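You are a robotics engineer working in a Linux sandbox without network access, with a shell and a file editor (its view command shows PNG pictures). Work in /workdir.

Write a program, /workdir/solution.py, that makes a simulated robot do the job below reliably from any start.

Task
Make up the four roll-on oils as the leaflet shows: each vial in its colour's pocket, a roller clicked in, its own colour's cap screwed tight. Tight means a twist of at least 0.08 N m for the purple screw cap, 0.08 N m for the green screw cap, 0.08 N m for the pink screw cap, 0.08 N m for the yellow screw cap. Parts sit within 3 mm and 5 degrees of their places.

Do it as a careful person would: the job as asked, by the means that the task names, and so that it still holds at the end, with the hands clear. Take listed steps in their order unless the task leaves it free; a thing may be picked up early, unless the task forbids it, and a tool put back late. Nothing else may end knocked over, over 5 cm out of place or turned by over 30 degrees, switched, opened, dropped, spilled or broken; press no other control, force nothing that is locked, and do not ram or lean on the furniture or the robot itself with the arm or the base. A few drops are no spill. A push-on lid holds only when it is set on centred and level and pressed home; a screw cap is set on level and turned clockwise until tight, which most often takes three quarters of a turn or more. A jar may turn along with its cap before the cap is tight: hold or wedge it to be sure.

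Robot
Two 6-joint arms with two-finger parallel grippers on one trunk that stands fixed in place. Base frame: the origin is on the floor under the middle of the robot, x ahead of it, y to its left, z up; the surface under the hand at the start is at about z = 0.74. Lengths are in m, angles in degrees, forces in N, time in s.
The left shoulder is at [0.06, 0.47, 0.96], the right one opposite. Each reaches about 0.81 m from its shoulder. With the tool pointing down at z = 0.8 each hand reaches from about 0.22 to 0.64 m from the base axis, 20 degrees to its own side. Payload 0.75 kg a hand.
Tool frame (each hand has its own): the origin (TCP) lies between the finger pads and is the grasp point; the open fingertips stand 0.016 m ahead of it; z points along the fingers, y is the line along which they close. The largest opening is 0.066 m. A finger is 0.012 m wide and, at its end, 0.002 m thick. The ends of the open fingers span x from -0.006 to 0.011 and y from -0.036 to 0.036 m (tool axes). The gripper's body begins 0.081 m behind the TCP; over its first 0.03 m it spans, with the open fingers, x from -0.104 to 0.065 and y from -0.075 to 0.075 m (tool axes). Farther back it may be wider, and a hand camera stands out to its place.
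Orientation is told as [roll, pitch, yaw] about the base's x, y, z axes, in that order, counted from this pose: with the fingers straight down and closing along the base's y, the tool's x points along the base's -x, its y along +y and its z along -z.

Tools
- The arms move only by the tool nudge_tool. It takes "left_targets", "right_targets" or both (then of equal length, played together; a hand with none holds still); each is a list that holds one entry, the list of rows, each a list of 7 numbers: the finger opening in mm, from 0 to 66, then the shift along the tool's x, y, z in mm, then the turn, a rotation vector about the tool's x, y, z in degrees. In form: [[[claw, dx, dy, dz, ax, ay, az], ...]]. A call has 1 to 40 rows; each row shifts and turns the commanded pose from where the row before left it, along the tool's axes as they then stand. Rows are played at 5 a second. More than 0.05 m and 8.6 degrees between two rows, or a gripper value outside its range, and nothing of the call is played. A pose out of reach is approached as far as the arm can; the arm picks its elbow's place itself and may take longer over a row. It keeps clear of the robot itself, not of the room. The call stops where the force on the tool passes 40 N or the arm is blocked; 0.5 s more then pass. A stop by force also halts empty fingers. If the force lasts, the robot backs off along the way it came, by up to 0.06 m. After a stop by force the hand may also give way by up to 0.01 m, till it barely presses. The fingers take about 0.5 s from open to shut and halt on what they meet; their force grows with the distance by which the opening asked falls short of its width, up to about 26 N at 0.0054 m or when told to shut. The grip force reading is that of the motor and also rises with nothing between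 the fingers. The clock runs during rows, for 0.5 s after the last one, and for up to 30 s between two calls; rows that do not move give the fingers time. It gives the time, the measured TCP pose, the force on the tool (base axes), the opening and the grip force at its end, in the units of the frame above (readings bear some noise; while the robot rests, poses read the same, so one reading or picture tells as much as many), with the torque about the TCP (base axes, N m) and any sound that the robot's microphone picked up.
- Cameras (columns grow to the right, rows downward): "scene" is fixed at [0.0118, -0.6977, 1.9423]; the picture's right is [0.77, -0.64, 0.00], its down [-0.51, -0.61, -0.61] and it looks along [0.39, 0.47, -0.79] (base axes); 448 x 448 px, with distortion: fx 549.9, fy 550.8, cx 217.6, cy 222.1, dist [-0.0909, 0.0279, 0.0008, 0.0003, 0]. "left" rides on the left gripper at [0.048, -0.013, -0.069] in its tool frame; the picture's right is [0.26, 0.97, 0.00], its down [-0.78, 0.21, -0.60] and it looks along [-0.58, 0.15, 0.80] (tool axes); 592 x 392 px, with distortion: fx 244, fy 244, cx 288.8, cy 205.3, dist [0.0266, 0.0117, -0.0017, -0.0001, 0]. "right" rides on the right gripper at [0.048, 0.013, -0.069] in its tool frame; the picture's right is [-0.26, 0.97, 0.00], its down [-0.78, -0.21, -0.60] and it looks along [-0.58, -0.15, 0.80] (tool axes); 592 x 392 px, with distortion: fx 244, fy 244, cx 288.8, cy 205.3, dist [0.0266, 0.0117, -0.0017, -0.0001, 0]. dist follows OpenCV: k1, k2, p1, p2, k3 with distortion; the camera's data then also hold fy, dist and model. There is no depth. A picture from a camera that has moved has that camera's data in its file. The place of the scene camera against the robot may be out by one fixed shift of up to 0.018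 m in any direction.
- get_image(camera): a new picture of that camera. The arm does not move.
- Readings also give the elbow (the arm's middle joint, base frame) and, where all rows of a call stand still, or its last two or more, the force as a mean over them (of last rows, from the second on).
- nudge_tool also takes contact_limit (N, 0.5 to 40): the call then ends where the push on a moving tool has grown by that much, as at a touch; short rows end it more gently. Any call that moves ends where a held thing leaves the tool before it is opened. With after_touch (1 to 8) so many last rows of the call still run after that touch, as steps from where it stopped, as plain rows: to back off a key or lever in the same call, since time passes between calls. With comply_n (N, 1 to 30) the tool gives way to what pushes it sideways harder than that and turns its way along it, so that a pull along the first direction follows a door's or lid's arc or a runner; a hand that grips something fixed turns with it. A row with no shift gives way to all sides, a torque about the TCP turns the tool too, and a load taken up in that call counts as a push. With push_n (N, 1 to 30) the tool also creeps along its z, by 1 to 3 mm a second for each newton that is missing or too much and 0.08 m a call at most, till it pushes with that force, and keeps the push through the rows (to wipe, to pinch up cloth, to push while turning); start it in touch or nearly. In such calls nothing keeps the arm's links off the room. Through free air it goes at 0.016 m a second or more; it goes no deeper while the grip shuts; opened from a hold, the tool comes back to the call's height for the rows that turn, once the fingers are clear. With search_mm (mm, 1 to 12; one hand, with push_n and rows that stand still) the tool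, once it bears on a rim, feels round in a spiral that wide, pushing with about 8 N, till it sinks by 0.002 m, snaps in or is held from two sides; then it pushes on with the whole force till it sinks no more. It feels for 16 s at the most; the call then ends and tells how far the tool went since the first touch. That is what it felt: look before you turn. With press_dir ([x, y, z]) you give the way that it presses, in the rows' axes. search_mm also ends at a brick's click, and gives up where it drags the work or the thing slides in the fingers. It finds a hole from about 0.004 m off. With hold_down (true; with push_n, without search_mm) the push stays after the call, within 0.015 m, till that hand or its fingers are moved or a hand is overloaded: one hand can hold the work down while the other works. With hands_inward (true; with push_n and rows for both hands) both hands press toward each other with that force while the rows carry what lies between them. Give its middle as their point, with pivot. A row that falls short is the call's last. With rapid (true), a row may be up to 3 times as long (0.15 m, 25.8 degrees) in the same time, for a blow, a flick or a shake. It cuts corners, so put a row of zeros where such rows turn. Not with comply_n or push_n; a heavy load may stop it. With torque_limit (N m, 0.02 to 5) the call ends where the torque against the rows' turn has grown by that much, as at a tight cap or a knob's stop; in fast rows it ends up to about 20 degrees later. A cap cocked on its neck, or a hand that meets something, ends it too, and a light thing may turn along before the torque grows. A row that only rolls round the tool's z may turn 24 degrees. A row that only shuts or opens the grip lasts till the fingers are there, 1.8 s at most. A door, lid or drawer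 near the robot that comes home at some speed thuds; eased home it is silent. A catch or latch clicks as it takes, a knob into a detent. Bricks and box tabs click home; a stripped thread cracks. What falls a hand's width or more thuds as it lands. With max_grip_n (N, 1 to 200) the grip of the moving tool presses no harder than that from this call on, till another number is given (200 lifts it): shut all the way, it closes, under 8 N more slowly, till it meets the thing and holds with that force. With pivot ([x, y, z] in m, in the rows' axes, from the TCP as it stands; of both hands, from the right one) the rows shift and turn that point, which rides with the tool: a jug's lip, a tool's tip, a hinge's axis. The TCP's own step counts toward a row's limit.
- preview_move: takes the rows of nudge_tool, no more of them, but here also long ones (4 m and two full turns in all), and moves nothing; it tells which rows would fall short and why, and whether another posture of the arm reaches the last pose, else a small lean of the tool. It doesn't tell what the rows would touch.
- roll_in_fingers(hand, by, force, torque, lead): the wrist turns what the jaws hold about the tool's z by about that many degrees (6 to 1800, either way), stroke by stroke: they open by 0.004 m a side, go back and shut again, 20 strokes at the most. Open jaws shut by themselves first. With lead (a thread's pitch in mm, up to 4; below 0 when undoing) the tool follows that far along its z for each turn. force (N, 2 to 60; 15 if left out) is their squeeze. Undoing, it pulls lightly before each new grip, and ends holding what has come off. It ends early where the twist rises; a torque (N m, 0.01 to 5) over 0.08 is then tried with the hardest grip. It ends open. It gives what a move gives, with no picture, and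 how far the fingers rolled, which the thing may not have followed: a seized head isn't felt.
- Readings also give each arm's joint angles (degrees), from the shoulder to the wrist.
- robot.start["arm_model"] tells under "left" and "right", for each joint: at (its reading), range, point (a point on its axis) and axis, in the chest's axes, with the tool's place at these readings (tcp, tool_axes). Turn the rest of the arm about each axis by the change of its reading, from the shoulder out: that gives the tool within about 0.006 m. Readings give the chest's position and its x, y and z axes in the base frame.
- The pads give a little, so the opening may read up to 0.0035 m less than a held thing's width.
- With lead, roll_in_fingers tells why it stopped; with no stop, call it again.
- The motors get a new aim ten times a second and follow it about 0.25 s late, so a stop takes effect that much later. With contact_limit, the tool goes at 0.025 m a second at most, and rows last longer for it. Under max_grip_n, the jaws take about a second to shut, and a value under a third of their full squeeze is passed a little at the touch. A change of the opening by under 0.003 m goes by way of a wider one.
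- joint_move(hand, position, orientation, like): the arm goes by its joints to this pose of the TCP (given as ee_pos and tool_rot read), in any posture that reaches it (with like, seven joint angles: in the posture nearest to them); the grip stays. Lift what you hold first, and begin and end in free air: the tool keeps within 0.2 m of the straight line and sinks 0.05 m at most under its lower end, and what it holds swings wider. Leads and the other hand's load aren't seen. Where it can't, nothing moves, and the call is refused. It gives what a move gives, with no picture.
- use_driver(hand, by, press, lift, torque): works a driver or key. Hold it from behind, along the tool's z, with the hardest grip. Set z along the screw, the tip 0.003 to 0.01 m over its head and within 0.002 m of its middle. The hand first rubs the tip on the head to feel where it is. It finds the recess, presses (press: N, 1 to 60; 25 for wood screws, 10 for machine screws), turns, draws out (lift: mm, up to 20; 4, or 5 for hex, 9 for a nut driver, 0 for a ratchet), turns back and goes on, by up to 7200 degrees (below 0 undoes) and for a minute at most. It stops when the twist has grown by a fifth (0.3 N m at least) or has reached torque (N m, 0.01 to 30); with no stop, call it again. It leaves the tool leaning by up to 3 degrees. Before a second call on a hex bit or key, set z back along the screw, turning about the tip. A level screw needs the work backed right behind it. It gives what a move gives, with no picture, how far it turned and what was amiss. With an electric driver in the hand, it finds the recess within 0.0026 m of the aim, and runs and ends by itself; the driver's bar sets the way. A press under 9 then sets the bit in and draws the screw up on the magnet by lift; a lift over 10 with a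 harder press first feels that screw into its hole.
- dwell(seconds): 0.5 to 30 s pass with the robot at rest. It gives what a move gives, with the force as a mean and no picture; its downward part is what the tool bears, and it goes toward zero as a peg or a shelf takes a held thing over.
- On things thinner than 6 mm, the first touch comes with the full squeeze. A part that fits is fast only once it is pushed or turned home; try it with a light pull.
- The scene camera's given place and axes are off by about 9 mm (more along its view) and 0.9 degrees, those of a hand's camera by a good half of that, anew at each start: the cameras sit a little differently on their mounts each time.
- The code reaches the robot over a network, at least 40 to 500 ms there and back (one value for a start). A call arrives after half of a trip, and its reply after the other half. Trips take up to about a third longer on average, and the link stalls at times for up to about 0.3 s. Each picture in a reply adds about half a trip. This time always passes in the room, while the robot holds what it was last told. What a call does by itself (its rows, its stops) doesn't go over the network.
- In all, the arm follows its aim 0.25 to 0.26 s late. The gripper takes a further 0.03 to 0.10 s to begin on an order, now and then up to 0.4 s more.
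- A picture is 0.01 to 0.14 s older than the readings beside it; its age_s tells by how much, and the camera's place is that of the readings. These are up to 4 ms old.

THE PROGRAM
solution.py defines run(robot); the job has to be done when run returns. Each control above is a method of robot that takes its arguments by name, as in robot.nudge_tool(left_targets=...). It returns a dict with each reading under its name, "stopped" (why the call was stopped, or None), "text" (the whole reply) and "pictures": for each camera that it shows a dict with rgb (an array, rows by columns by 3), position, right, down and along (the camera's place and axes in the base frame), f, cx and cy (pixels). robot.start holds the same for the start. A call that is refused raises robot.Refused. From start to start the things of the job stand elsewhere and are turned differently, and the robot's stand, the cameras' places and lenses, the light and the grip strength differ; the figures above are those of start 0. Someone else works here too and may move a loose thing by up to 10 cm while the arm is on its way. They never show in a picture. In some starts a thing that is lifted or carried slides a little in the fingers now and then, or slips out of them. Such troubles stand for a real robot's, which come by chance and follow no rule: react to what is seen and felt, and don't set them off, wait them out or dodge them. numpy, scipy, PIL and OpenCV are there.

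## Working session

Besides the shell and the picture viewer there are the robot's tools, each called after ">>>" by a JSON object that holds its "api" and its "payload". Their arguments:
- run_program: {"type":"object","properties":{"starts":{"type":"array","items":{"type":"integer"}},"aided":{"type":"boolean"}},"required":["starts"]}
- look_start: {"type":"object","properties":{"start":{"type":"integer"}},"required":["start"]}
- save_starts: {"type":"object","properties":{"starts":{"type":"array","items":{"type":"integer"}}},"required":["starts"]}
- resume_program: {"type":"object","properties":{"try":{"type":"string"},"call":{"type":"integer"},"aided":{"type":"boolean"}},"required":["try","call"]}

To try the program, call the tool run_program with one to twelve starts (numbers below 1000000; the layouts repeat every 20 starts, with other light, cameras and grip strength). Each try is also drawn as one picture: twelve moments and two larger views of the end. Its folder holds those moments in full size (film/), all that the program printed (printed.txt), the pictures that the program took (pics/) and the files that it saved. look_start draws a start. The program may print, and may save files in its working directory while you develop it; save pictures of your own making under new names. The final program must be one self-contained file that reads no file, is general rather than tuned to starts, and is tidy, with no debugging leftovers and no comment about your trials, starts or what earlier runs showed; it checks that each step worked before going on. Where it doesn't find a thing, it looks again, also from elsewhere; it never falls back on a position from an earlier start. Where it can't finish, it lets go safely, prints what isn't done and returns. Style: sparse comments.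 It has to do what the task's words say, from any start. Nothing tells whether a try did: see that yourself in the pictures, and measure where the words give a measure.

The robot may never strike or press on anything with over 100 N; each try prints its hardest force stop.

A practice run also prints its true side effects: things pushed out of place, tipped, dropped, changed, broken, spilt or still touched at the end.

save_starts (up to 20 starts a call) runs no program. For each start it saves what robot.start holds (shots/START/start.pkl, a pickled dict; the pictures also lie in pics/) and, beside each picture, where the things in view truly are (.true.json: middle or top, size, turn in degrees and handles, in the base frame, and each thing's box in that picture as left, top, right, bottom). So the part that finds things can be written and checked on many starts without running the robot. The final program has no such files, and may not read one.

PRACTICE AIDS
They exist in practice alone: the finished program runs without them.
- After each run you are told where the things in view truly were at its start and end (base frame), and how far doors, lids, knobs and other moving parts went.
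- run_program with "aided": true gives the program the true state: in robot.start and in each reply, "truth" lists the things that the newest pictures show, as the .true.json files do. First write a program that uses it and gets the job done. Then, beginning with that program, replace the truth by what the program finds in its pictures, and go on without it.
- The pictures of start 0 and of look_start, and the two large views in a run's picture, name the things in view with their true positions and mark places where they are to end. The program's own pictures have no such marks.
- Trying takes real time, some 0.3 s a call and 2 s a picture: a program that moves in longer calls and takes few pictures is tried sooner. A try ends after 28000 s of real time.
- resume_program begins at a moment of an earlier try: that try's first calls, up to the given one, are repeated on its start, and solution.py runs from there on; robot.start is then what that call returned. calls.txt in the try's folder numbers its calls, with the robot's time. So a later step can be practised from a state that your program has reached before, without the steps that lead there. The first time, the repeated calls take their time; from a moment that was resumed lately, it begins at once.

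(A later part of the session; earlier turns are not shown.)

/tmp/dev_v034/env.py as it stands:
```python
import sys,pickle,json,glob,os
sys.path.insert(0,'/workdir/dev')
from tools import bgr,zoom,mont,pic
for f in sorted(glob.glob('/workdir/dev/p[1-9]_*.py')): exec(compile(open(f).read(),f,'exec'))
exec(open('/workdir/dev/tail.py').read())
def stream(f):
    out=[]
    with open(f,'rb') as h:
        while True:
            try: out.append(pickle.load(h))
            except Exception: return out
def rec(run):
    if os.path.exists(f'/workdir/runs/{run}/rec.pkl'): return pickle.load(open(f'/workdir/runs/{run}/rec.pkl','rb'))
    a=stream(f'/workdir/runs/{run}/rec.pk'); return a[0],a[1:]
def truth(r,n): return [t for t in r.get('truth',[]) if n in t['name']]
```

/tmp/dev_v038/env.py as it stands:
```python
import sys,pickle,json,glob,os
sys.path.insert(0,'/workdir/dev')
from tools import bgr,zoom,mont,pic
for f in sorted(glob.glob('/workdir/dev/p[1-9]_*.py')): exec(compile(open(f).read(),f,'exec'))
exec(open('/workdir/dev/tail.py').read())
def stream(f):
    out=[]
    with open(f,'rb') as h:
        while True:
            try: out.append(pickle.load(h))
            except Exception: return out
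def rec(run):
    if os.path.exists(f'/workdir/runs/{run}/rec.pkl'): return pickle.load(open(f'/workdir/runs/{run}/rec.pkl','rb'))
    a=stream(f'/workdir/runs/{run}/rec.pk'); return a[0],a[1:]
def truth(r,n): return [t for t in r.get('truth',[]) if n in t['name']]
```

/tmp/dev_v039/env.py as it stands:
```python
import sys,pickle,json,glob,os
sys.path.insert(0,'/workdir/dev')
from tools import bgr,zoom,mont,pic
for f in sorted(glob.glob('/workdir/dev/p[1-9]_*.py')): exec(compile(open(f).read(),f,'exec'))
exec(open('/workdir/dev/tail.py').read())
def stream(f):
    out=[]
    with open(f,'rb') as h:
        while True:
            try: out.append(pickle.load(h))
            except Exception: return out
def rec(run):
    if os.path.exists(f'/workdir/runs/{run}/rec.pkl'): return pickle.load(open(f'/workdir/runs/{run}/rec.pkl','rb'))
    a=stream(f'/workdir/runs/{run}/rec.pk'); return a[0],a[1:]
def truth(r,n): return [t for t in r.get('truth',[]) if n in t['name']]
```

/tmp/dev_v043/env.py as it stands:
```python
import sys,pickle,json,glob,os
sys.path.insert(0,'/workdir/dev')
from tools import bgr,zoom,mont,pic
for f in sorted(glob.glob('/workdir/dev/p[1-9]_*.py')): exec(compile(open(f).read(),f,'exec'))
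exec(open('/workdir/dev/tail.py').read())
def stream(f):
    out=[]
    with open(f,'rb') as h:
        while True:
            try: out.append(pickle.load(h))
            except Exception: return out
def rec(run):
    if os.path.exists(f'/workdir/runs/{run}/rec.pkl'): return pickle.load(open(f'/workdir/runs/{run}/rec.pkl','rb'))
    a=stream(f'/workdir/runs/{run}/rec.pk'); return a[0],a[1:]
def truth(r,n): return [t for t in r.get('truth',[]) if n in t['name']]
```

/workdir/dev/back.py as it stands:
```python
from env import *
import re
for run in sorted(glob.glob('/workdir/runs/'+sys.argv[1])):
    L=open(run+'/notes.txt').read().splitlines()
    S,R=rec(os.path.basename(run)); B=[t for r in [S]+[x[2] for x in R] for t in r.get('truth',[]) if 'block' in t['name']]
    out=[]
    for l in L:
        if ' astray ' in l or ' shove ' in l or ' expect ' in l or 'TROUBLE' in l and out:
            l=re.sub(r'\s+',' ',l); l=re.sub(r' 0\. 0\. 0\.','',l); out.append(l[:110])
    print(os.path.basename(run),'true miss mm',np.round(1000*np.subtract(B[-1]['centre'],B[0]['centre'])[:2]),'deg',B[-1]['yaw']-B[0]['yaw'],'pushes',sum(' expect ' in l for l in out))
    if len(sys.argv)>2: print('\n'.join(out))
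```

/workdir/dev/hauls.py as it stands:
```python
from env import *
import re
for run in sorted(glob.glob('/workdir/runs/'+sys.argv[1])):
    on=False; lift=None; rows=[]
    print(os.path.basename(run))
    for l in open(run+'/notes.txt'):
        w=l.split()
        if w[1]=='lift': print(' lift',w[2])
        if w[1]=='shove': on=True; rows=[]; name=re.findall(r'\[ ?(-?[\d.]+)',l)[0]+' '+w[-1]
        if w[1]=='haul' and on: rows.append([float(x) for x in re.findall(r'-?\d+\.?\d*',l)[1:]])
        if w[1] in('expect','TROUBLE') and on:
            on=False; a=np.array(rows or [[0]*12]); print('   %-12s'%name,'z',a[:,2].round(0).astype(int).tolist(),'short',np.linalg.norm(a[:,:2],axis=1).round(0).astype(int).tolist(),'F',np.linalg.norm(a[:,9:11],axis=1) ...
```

>>> {"api": "run_program", "payload": {"starts": [186,166,174], "aided": true}}

```text
start 186: the program ran to its end; ended at 523 s after 258 calls; force stops 0; side effects: none; picture: runs/051_start186/film.png
truly, at the start (base frame, m): slate filling block middle [0.601, -0.034, 0.754], turned -95.0 degrees; lavender oil vial middle [0.617, 0.193, 0.784], turned -90.0 degrees; mint oil vial middle [0.537, 0.283, 0.784], turned -90.0 degrees; rose oil vial middle [0.617, 0.283, 0.784], turned -90.0 degrees; lemon oil vial middle [0.537, 0.193, 0.784], turned -90.0 degrees; roller ball middle [0.633, -0.322, 0.764], turned -98.0 degrees; purple screw cap middle [0.539, -0.411, 0.763], turned -98.0 degrees; roller ball middle [0.626, -0.372, 0.764], turned -98.0 degrees; green screw cap middle [0.554, -0.308, 0.763], turned -98.0 degrees; roller ball middle [0.619, -0.422, 0.764], turned -98.0 degrees; pink screw cap middle [0.532, -0.463, 0.763], turned -98.0 degrees; roller ball middle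 [0.612, -0.471, 0.764], turned -98.0 degrees; yellow screw cap middle [0.547, -0.36, 0.763], turned -98.0 degrees; roller board middle [0.573, -0.39, 0.751], turned -98.0 degrees; oil bottle board middle [0.567, 0.238, 0.744], turned -90.0 degrees
truly, at the end (base frame, m): slate filling block middle [0.574, -0.02, 0.754], turned -92.0 degrees; lavender oil vial middle [0.617, 0.193, 0.784], turned -90.0 degrees; mint oil vial middle [0.537, 0.283, 0.784], turned -90.0 degrees; rose oil vial middle [0.617, 0.283, 0.784], turned -90.0 degrees; lemon oil vial middle [0.537, 0.193, 0.784], turned -90.0 degrees; roller ball middle [0.633, -0.322, 0.764], turned -98.0 degrees; purple screw cap middle [0.539, -0.411, 0.763], turned -98.0 degrees; roller ball middle [0.626, -0.372, 0.764], turned -98.0 degrees; green screw cap middle [0.554, -0.308, 0.763], turned -98.0 degrees; roller ball middle [0.619, -0.422, 0.764], turned -98.0 degrees; pink screw cap middle [0.532, -0.463, 0.763], turned -98.0 degrees; roller ball middle [0.612, -0.471, 0.764], turned -98.0 degrees; yellow screw cap middle [0.547, -0.36, 0.763], turned -98.0 degrees; roller board middle [0.573, -0.39, 0.751], turned -98.0 degrees; oil bottle board middle [0.567, 0.238, 0.744], turned -90.0 degrees

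start 166: the program ran to its end; ended at 556 s after 263 calls; force stops 0; side effects: none; picture: runs/051_start166/film.png
truly, at the start (base frame, m): slate filling block middle [0.601, -0.034, 0.754], turned -95.0 degrees; lavender oil vial middle [0.617, 0.193, 0.784], turned -90.0 degrees; mint oil vial middle [0.537, 0.283, 0.784], turned -90.0 degrees; rose oil vial middle [0.617, 0.283, 0.784], turned -90.0 degrees; lemon oil vial middle [0.537, 0.193, 0.784], turned -90.0 degrees; roller ball middle [0.633, -0.322, 0.764], turned -98.0 degrees; purple screw cap middle [0.539, -0.411, 0.763], turned -98.0 degrees; roller ball middle [0.626, -0.372, 0.764], turned -98.0 degrees; green screw cap middle [0.554, -0.308, 0.763], turned -98.0 degrees; roller ball middle [0.619, -0.422, 0.764], turned -98.0 degrees; pink screw cap middle [0.532, -0.463, 0.763], turned -98.0 degrees; roller ball middle [0.612, -0.471, 0.764], turned -98.0 degrees; yellow screw cap middle [0.547, -0.36, 0.763], turned -98.0 degrees; roller board middle [0.573, -0.39, 0.751], turned -98.0 degrees; oil bottle board middle [0.567, 0.238, 0.744], turned -90.0 degrees
truly, at the end (base frame, m): slate filling block middle [0.571, -0.028, 0.754], turned -90.0 degrees; lavender oil vial middle [0.617, 0.193, 0.784], turned -90.0 degrees; mint oil vial middle [0.537, 0.283, 0.784], turned -90.0 degrees; rose oil vial middle [0.617, 0.283, 0.784], turned -90.0 degrees; lemon oil vial middle [0.537, 0.193, 0.784], turned -90.0 degrees; roller ball middle [0.633, -0.322, 0.764], turned -98.0 degrees; purple screw cap middle [0.539, -0.411, 0.763], turned -98.0 degrees; roller ball middle [0.626, -0.372, 0.764], turned -98.0 degrees; green screw cap middle [0.554, -0.308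, 0.763], turned -98.0 degrees; roller ball middle [0.619, -0.422, 0.764], turned -98.0 degrees; pink screw cap middle [0.532, -0.463, 0.763], turned -98.0 degrees; roller ball middle [0.612, -0.471, 0.764], turned -98.0 degrees; yellow screw cap middle [0.547, -0.36, 0.763], turned -98.0 degrees; roller board middle [0.573, -0.39, 0.751], turned -98.0 degrees; oil bottle board middle [0.567, 0.238, 0.744], turned -90.0 degrees

start 174: the program ran to its end; ended at 460 s after 232 calls; force stops 0; side effects: none; picture: runs/051_start174/film.png
truly, at the start (base frame, m): slate filling block middle [0.598, -0.068, 0.754], turned -113.0 degrees; lavender oil vial middle [0.62, 0.206, 0.784], turned -91.0 degrees; mint oil vial middle [0.541, 0.298, 0.784], turned -91.0 degrees; rose oil vial middle [0.621, 0.296, 0.784], turned -91.0 degrees; lemon oil vial middle [0.54, 0.208, 0.784], turned -91.0 degrees; roller ball middle [0.616, -0.32, 0.764], turned -87.0 degrees; purple screw cap middle [0.542, -0.426, 0.763], turned -87.0 degrees; roller ball middle [0.619, -0.37, 0.764], turned -87.0 degrees; green screw cap middle [0.536, -0.322, 0.763], turned -87.0 degrees; roller ball middle [0.622, -0.42, 0.764], turned -87.0 degrees; pink screw cap middle [0.545, -0.478, 0.763], turned -87.0 degrees; roller ball middle [0.625, -0.47, 0.764], turned -87.0 degrees; yellow screw cap middle [0.539, -0.374, 0.763], turned -87.0 degrees; oil bottle board middle [0.57, 0.252, 0.744], turned -91.0 degrees; roller board middle [0.57, -0.398, 0.751], turned -87.0 degrees
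truly, at the end (base frame, m): slate filling block middle [0.576, -0.057, 0.754], turned -107.0 degrees; lavender oil vial middle [0.62, 0.206, 0.784], turned -91.0 degrees; mint oil vial middle [0.541, 0.298, 0.784], turned -91.0 degrees; rose oil vial middle [0.621, 0.296, 0.784], turned -91.0 degrees; lemon oil vial middle [0.54, 0.208, 0.784], turned -91.0 degrees; roller ball middle [0.616, -0.32, 0.764], turned -87.0 degrees; purple screw cap middle [0.542, -0.426, 0.763], turned -87.0 degrees; roller ball middle [0.619, -0.37, 0.764], turned -87.0 degrees; green screw cap middle [0.536, -0.322, 0.763], turned -87.0 degrees; roller ball middle [0.622, -0.42, 0.764], turned -87.0 degrees; pink screw cap middle [0.545, -0.478, 0.763], turned -87.0 degrees; roller ball middle [0.625, -0.47, 0.764], turned -87.0 degrees; yellow screw cap middle [0.539, -0.374, 0.763], turned -87.0 degrees; roller board middle [0.57, -0.398, 0.751], turned -87.0 degrees; oil bottle board middle [0.57, 0.252, 0.744], turned -91.0 degrees
```

```bash
cd /workdir/dev && python3 hauls.py '051*'; python3 back.py '051*' v | cut -c1-90
```

```text
051_start166
 lift 0
   0.04 0.09    z [0, 1, 1, 0] short [8, 8, 8, 7] F [7, 5, 6, 7] Fz [4, 0, 1, 0] 
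   0.11 0.135   z [-5, -6, -6, -6, -7, -7] short [7, 8, 7, 7, 7, 7] F [6, 5, 7, 6, 6, 6] Fz [-2, -3, 3, -3, 2, -3] 
   0.11 0.015   z [-7] short [7] F [7] Fz [0] 
   0.04 0.15    z [-2, -2, -2, -2, -4, -4, -3] short [12, 11, 9, 14, 11, 7, 6] F [6, 6, 4, 8, 10, 4, 6] Fz [0, 0, 1, 1, 6, 1, 2] 
   -0.08 0.045  z [-2, -1] short [8, 11] F [2, 4] Fz [-1, -1] 
 lift 0
   0.04 0.075   z [2, 2, 0] short [7, 8, 8] F [5, 5, 5] Fz [-1, 0, -1] 
   0.11 0.15    z [-5, -6, -7, -7, -8, -8, -7] short [7, 7, 6, 7, 7, 7, 7] F [6, 6, 6, 5, 5, 7, 4] Fz [-2, -3, 2, -2, 0, 1, -2] 
   0.04 0.15    z [-3, -3, -3, -1, -5, -4, -4] short [11, 12, 10, 8, 9, 7, 6] F [6, 7, 9, 5, 6, 5, 6] Fz [-1, 4, 1, 2, 1, -2, 0] 
   -0.08 0.03   z [-3, -3] short [9, 9] F [6, 4] Fz [-1, 0] 
051_start174
 lift 0
   0.04 0.075   z [0, -1, -2] short [8, 9, 7] F [6, 5, 6] Fz [4, 1, -3] 
   0.11 0.09    z [-5, -5, -5, -5] short [5, 6, 7, 7] F [7, 8, 7, 6] Fz [-2, 1, 0, -1] 
   0.01 0.12    z [-5, -5, 1, -3, -3] short [12, 11, 10, 10, 11] F [7, 5, 6, 6, 8] Fz [4, -1, 0, 0, -1] 
   0.08 0.03    z [-2, -1] short [7, 5] F [5, 5] Fz [1, 3] 
   -0.04 0.06   z [-3, 0, -2] short [9, 12, 14] F [4, 8, 6] Fz [-1, 0, -1] 
 lift 0
   0.01 0.06    z [-2, -2, -3] short [9, 9, 8] F [6, 7, 7] Fz [-2, -2, 1] 
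   0.11 0.105   z [-6, -6, -5, -5, -5] short [8, 8, 7, 8, 7] F [7, 8, 3, 7, 7] Fz [-3, 0, -1, -2, -2] 
   0.08 0.15    z [-1, -1, -1, 0, -2, -2, -3] short [9, 8, 8, 7, 8, 6, 6] F [5, 5, 5, 5, 7, 6, 6] Fz [0, 0, 0, 5, 3, 3, 4] 
   -0.04 0.075  z [-3, 0, 1] short [9, 11, 14] F [6, 5, 4] Fz [2, 0, 0] 
051_start186
 lift 0
   0.04 0.105   z [1, -1, -1, 1, 0] short [8, 6, 6, 8, 6] F [3, 5, 4, 7, 8] Fz [-2, -1, -3, 2, 0] 
   0.11 0.135   z [-4, -4, -7, -6, -7, -7] short [7, 7, 8, 7, 7, 7] F [5, 5, 7, 4, 5, 5] Fz [-4, -1, 1, -1, -2, -2] 
   0.01 0.135   z [-6, -2, -3, -5, -4, -4] short [13, 12, 11, 12, 10, 10] F [6, 6, 7, 7, 5, 11] Fz [0, -3, -1, 3, -2, 0] 
   0.01 0.03    z [-1, -5] short [10, 13] F [9, 6] Fz [-3, -2] 
 lift 0
   0.04 0.105   z [0, -1, 0, 0, -2] short [9, 8, 5, 5, 5] F [7, 6, 6, 4, 6] Fz [0, -2, 0, -1, -1] 
   0.11 0.105   z [-5, -5, -6, -7, -6] short [7, 6, 7, 7, 6] F [6, 7, 6, 4, 5] Fz [-2, -3, -2, -2, -3] 
   0.04 0.15    z [-2, -2, -3, -3, -4, -4, -5] short [8, 8, 10, 8, 6, 5, 5] F [6, 4, 9, 5, 5, 6, 4] Fz [0, 1, 2, 3, 2, -2, -1] 
   -0.08 0.09   z [-2, -5, -3, -2] short [5, 8, 10, 9] F [5, 4, 3, 2] Fz [3, -1, 0, 0] 
051_start166 true miss mm [-30.   6.] deg 5.0 pushes 9
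 47 astray 0.2885 [-261.06 -41.85 -66.21] [([0.326, -0.078, 0.754], -159.0)]
 52 shove (array([ 0.04, -0.04, -0.02]), array([0., 1., 0.]), 8) 0.09
 63 expect [-221.09 -94.79 -36.16]
 66 astray 0.2536 [-225.46 -100.52 -33.18] [([0.36, -0.135, 0.754], -125.0)]
 72 shove (array([ 0.11, 0. , -0.02]), array([-1., -0., -0.]), 0) 0.135
 87 expect [-149.33 9.85 -33.07]
 90 astray 0.1593 [-145.72 8.52 -36.59] [([0.439, -0.024, 0.754], -129.0)]
 95 shove (array([ 0.11, 0. , -0.02]), array([-1., -0., -0.]), 0) 0.015
 100 expect [-137.75 20.43 -36.32]
 103 astray 0.1511 [-135.28 20.22 -36.74] [([0.449, -0.012, 0.754], -129.0)]
 107 shove (array([ 0.04, -0.04, -0.02]), array([0., 1., 0.]), 8) 0.15
 124 expect [-31.91 -3.72 13.51]
 127 astray 0.03561 [-29.05 -2.1 11.74] [([0.557, -0.033, 0.754], -80.0)]
 133 shove (array([-0.08, -0.04, -0.02]), array([0., 1., 0.]), -9.3) 0.045
 140 expect [-2.61 -0.57 -2.15]
 143 astray 0.006002 [-5.22 -0.46 -1.68] [([0.58, -0.031, 0.754], -93.0)]
 179 astray 0.2719 [-245.3 -38.57 -63.43] [([0.328, -0.073, 0.754], -156.0)]
 184 shove (array([ 0.04, -0.04, -0.02]), array([0., 1., 0.]), 8) 0.075
 193 expect [-213.89 -83.51 -38.16]
 196 astray 0.2435 [-219.17 -85.55 -36. ] [([0.354, -0.121, 0.754], -129.0)]
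 202 shove (array([ 0.11, 0. , -0.02]), array([-1., -0., -0.]), 0) 0.15
 219 expect [-123.95 29.71 -35.51]
 222 astray 0.1408 [-120.82 28.81 -37.96] [([0.45, -0.004, 0.754], -131.0)]
 226 shove (array([ 0.04, -0.04, -0.02]), array([0., 1., 0.]), 8) 0.15
 243 expect [-19.66 -0.74 12.62]
 246 astray 0.02755 [-17.5 1.86 12.15] [([0.555, -0.03, 0.754], -81.0)]
 252 shove (array([-0.08, -0.04, -0.02]), array([0., 1., 0.]), -9.3) 0.03
 259 expect [0.04 3.38 2.89]
 262 astray 0.006702 [-2.05 3.21 3.16] [([0.571, -0.028, 0.754], -90.0)]
051_start174 true miss mm [-22.  11.] deg 6.0 pushes 9
 32 astray 0.2579 [-251.87 -12.05 -30.91] [([0.34, -0.081, 0.754], -144.0)]
 38 shove (array([ 0.04, -0.04, -0.02]), array([0., 1., 0.]), 8) 0.075
 47 expect [-212.7 -50.7 -5.24]
 50 astray 0.2202 [-213.89 -51.68 -3.98] [([0.378, -0.12, 0.754], -118.0)]
 56 shove (array([ 0.11, 0. , -0.02]), array([-1., -0., -0.]), 0) 0.09
 67 expect [-171.73 27.09 -4.13]
 70 astray 0.1742 [-171.67 27.88 -5.72] [([0.422, -0.041, 0.754], -119.0)]
 76 shove (array([ 0.01, -0.04, -0.02]), array([0., 1., 0.]), 5.5) 0.12
 89 expect [-63.69 3.31 28.97]
 92 astray 0.06167 [-58.29 4.78 11.2 ] [([0.531, -0.064, 0.754], -103.0)]
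 98 shove (array([ 0.08, -0.04, -0.02]), array([0., 1., 0.]), 9.3) 0.03
 105 expect [-42.07 1.82 20.55]
 108 astray 0.05514 [-40.62 2.91 21.3 ] [([0.55, -0.067, 0.754], -92.0)]
 114 shove (array([-0.04, -0.04, -0.02]), array([0., 1., 0.]), -8) 0.06
 123 expect [ 1.34 -6.65 0.9 ]
 126 astray 0.00338 [-1.33 1.08 1.67] [([0.588, -0.069, 0.754], -112.0)]
 148 astray 0.2431 [-236.25 -12.07 -32.06] [([0.345, -0.081, 0.754], -144.0)]
 154 shove (array([ 0.01, -0.04, -0.02]), array([0., 1., 0.]), 5.5) 0.06
 163 expect [-197.17 -52.84 -14.75]
 166 astray 0.2101 [-201.07 -55.19 -14.96] [([0.38, -0.124, 0.754], -126.0)]
 172 shove (array([ 0.11, 0. , -0.02]), array([-1., -0., -0.]), 0) 0.105
 185 expect [-137.51 27.35 -15.03]
 188 astray 0.1423 [-136.41 27.81 -16.79] [([0.446, -0.042, 0.754], -128.0)]
 193 shove (array([ 0.08, -0.04, -0.02]), array([0., 1., 0.]), 9.3) 0.15
 210 expect [-55.83 1.72 29.28]
 213 astray 0.07713 [-55.88 5.89 30.27] [([0.525, -0.063, 0.754], -82.0)]
 219 shove (array([-0.04, -0.04, -0.02]), array([0., 1., 0.]), -8) 0.075
 228 expect [-1.73 1.77 4.81]
 231 astray 0.01665 [-4.26 13.19 5.29] [([0.576, -0.057, 0.754], -107.0)]
051_start186 true miss mm [-27.  14.] deg 3.0 pushes 8
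 46 astray 0.2867 [-262.24 -45.69 -61.01] [([0.328, -0.082, 0.754], -154.0)]
 52 shove (array([ 0.04, -0.04, -0.02]), array([0., 1., 0.]), 8) 0.105
 65 expect [-207.08 -99.62 -25.89]
 68 astray 0.2408 [-211.1 -108.42 -23.45] [([0.377, -0.143, 0.754], -116.0)]
 74 shove (array([ 0.11, 0. , -0.02]), array([-1., -0., -0.]), 0) 0.135
 89 expect [-153.27 13.18 -23.43]
 92 astray 0.1578 [-150.9 12.92 -25.33] [([0.436, -0.02, 0.754], -118.0)]
 97 shove (array([ 0.01, -0.04, -0.02]), array([0., 1., 0.]), 5.5) 0.135
 112 expect [-30.02 -3.7 13.88]
 115 astray 0.02584 [-24.22 -0.18 -5.16] [([0.564, -0.032, 0.754], -98.0)]
 121 shove (array([ 0.01, -0.04, -0.02]), array([0., 1., 0.]), 5.5) 0.03
 128 expect [ 3.94 -1.41 3.59]
 131 astray 0.008404 [ 3.95 3.53 -3.74] [([0.591, -0.028, 0.754], -96.0)]
 167 astray 0.2793 [-257.66 -46.34 -55.79] [([0.326, -0.079, 0.754], -152.0)]
 173 shove (array([ 0.04, -0.04, -0.02]), array([0., 1., 0.]), 8) 0.105
 186 expect [-201.51 -98.91 -20.41]
 189 astray 0.2329 [-204.34 -107.94 -16.63] [([0.377, -0.139, 0.754], -113.0)]
 195 shove (array([ 0.11, 0. , -0.02]), array([-1., -0., -0.]), 0) 0.105
 208 expect [-165.03 -10.97 -16.62]
 211 astray 0.1676 [-164.22 -10.63 -18.15] [([0.417, -0.04, 0.754], -114.0)]
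 217 shove (array([ 0.04, -0.04, -0.02]), array([0., 1., 0.]), 8) 0.15
 234 expect [-57.35 -8.07 32.29]
 237 astray 0.07816 [-54.09 -5.57 32.17] [([0.527, -0.035, 0.754], -64.0)]
 243 shove (array([-0.08, -0.04, -0.02]), array([0., 1., 0.]), -9.3) 0.09
 254 expect [-3.96 4.77 4.67]
 257 astray 0.01309 [-7.98 7.91 3.84] [([0.574, -0.02, 0.754], -92.0)]
```

```bash
cd /workdir && python3 dev/build.py && wc -l solution.py && ls dev | head -100 && cat dev/build.py
```

```text
1618 lines
1618 solution.py
a1.py
a2.py
a3.py
a4.py
a5.py
a6.py
a7.py
a8.py
a9.py
b1.py
b2.py
b3.py
b4.py
b5.py
b6.py
b7.py
b8.py
back.py
base.py
build.py
c1.py
c2.py
c3.py
c4.py
c5.py
calls.py
d1.py
d2.py
d3.py
d4.py
d5.py
e1.py
e2.py
e3.py
e4.py
e5.py
ends.py
env.py
f1.py
f2.py
f3.py
final_v1.py
fit0.py
g1.py
g2.py
g3.py
g4.py
g5.py
g6.py
g7.py
h1.py
h2.py
h3.py
h4.py
h5.py
h6.py
hauls.py
jumps.py
k1.py
k2.py
k3.py
k4.py
k5.py
k6.py
k7.py
k8.py
k9.py
kin.py
light.py
m1.py
mk.py
mont.py
off.py
old_p5.txt
p1_math.py
p2_shapes.py
p3_view.py
p4_arm.py
p5_before_return.txt
p5_job.py
replay.py
shapefit.py
slides.py
tail.py
tools.py
views.py
x1.py
x2.py
x3.py
x4.py
x40.py
x41.py
x42.py
x43.py
x44.py
x45.py
x5.py
x6.py
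x7.py
x8.py
import sys,glob,re
src=''.join(open(f).read() for f in sorted(glob.glob('/workdir/dev/p[1-9]_*.py')))
if 'final' in sys.argv:
    src=''.join(l for l in src.splitlines(True) if not re.match(r'\s*(note|mark)\(',l))
else:
    src+=open('/workdir/dev/tail.py').read()
    for a in sys.argv[1:]:
        if ':' in a:
            import pickle,base64
            run,name=a.split(':'); st=pickle.load(open(f'/workdir/runs/{run}/states.pkl','rb'))[name]
            src+='\nSTATE = %r\n'%base64.b64encode(pickle.dumps(st)); print('resume at call',st[0])
        else: src+=open(a).read()
compile(src,'solution.py','exec')
open('/workdir/solution.py','w').write(src); print(len(src.splitlines()),'lines')
```

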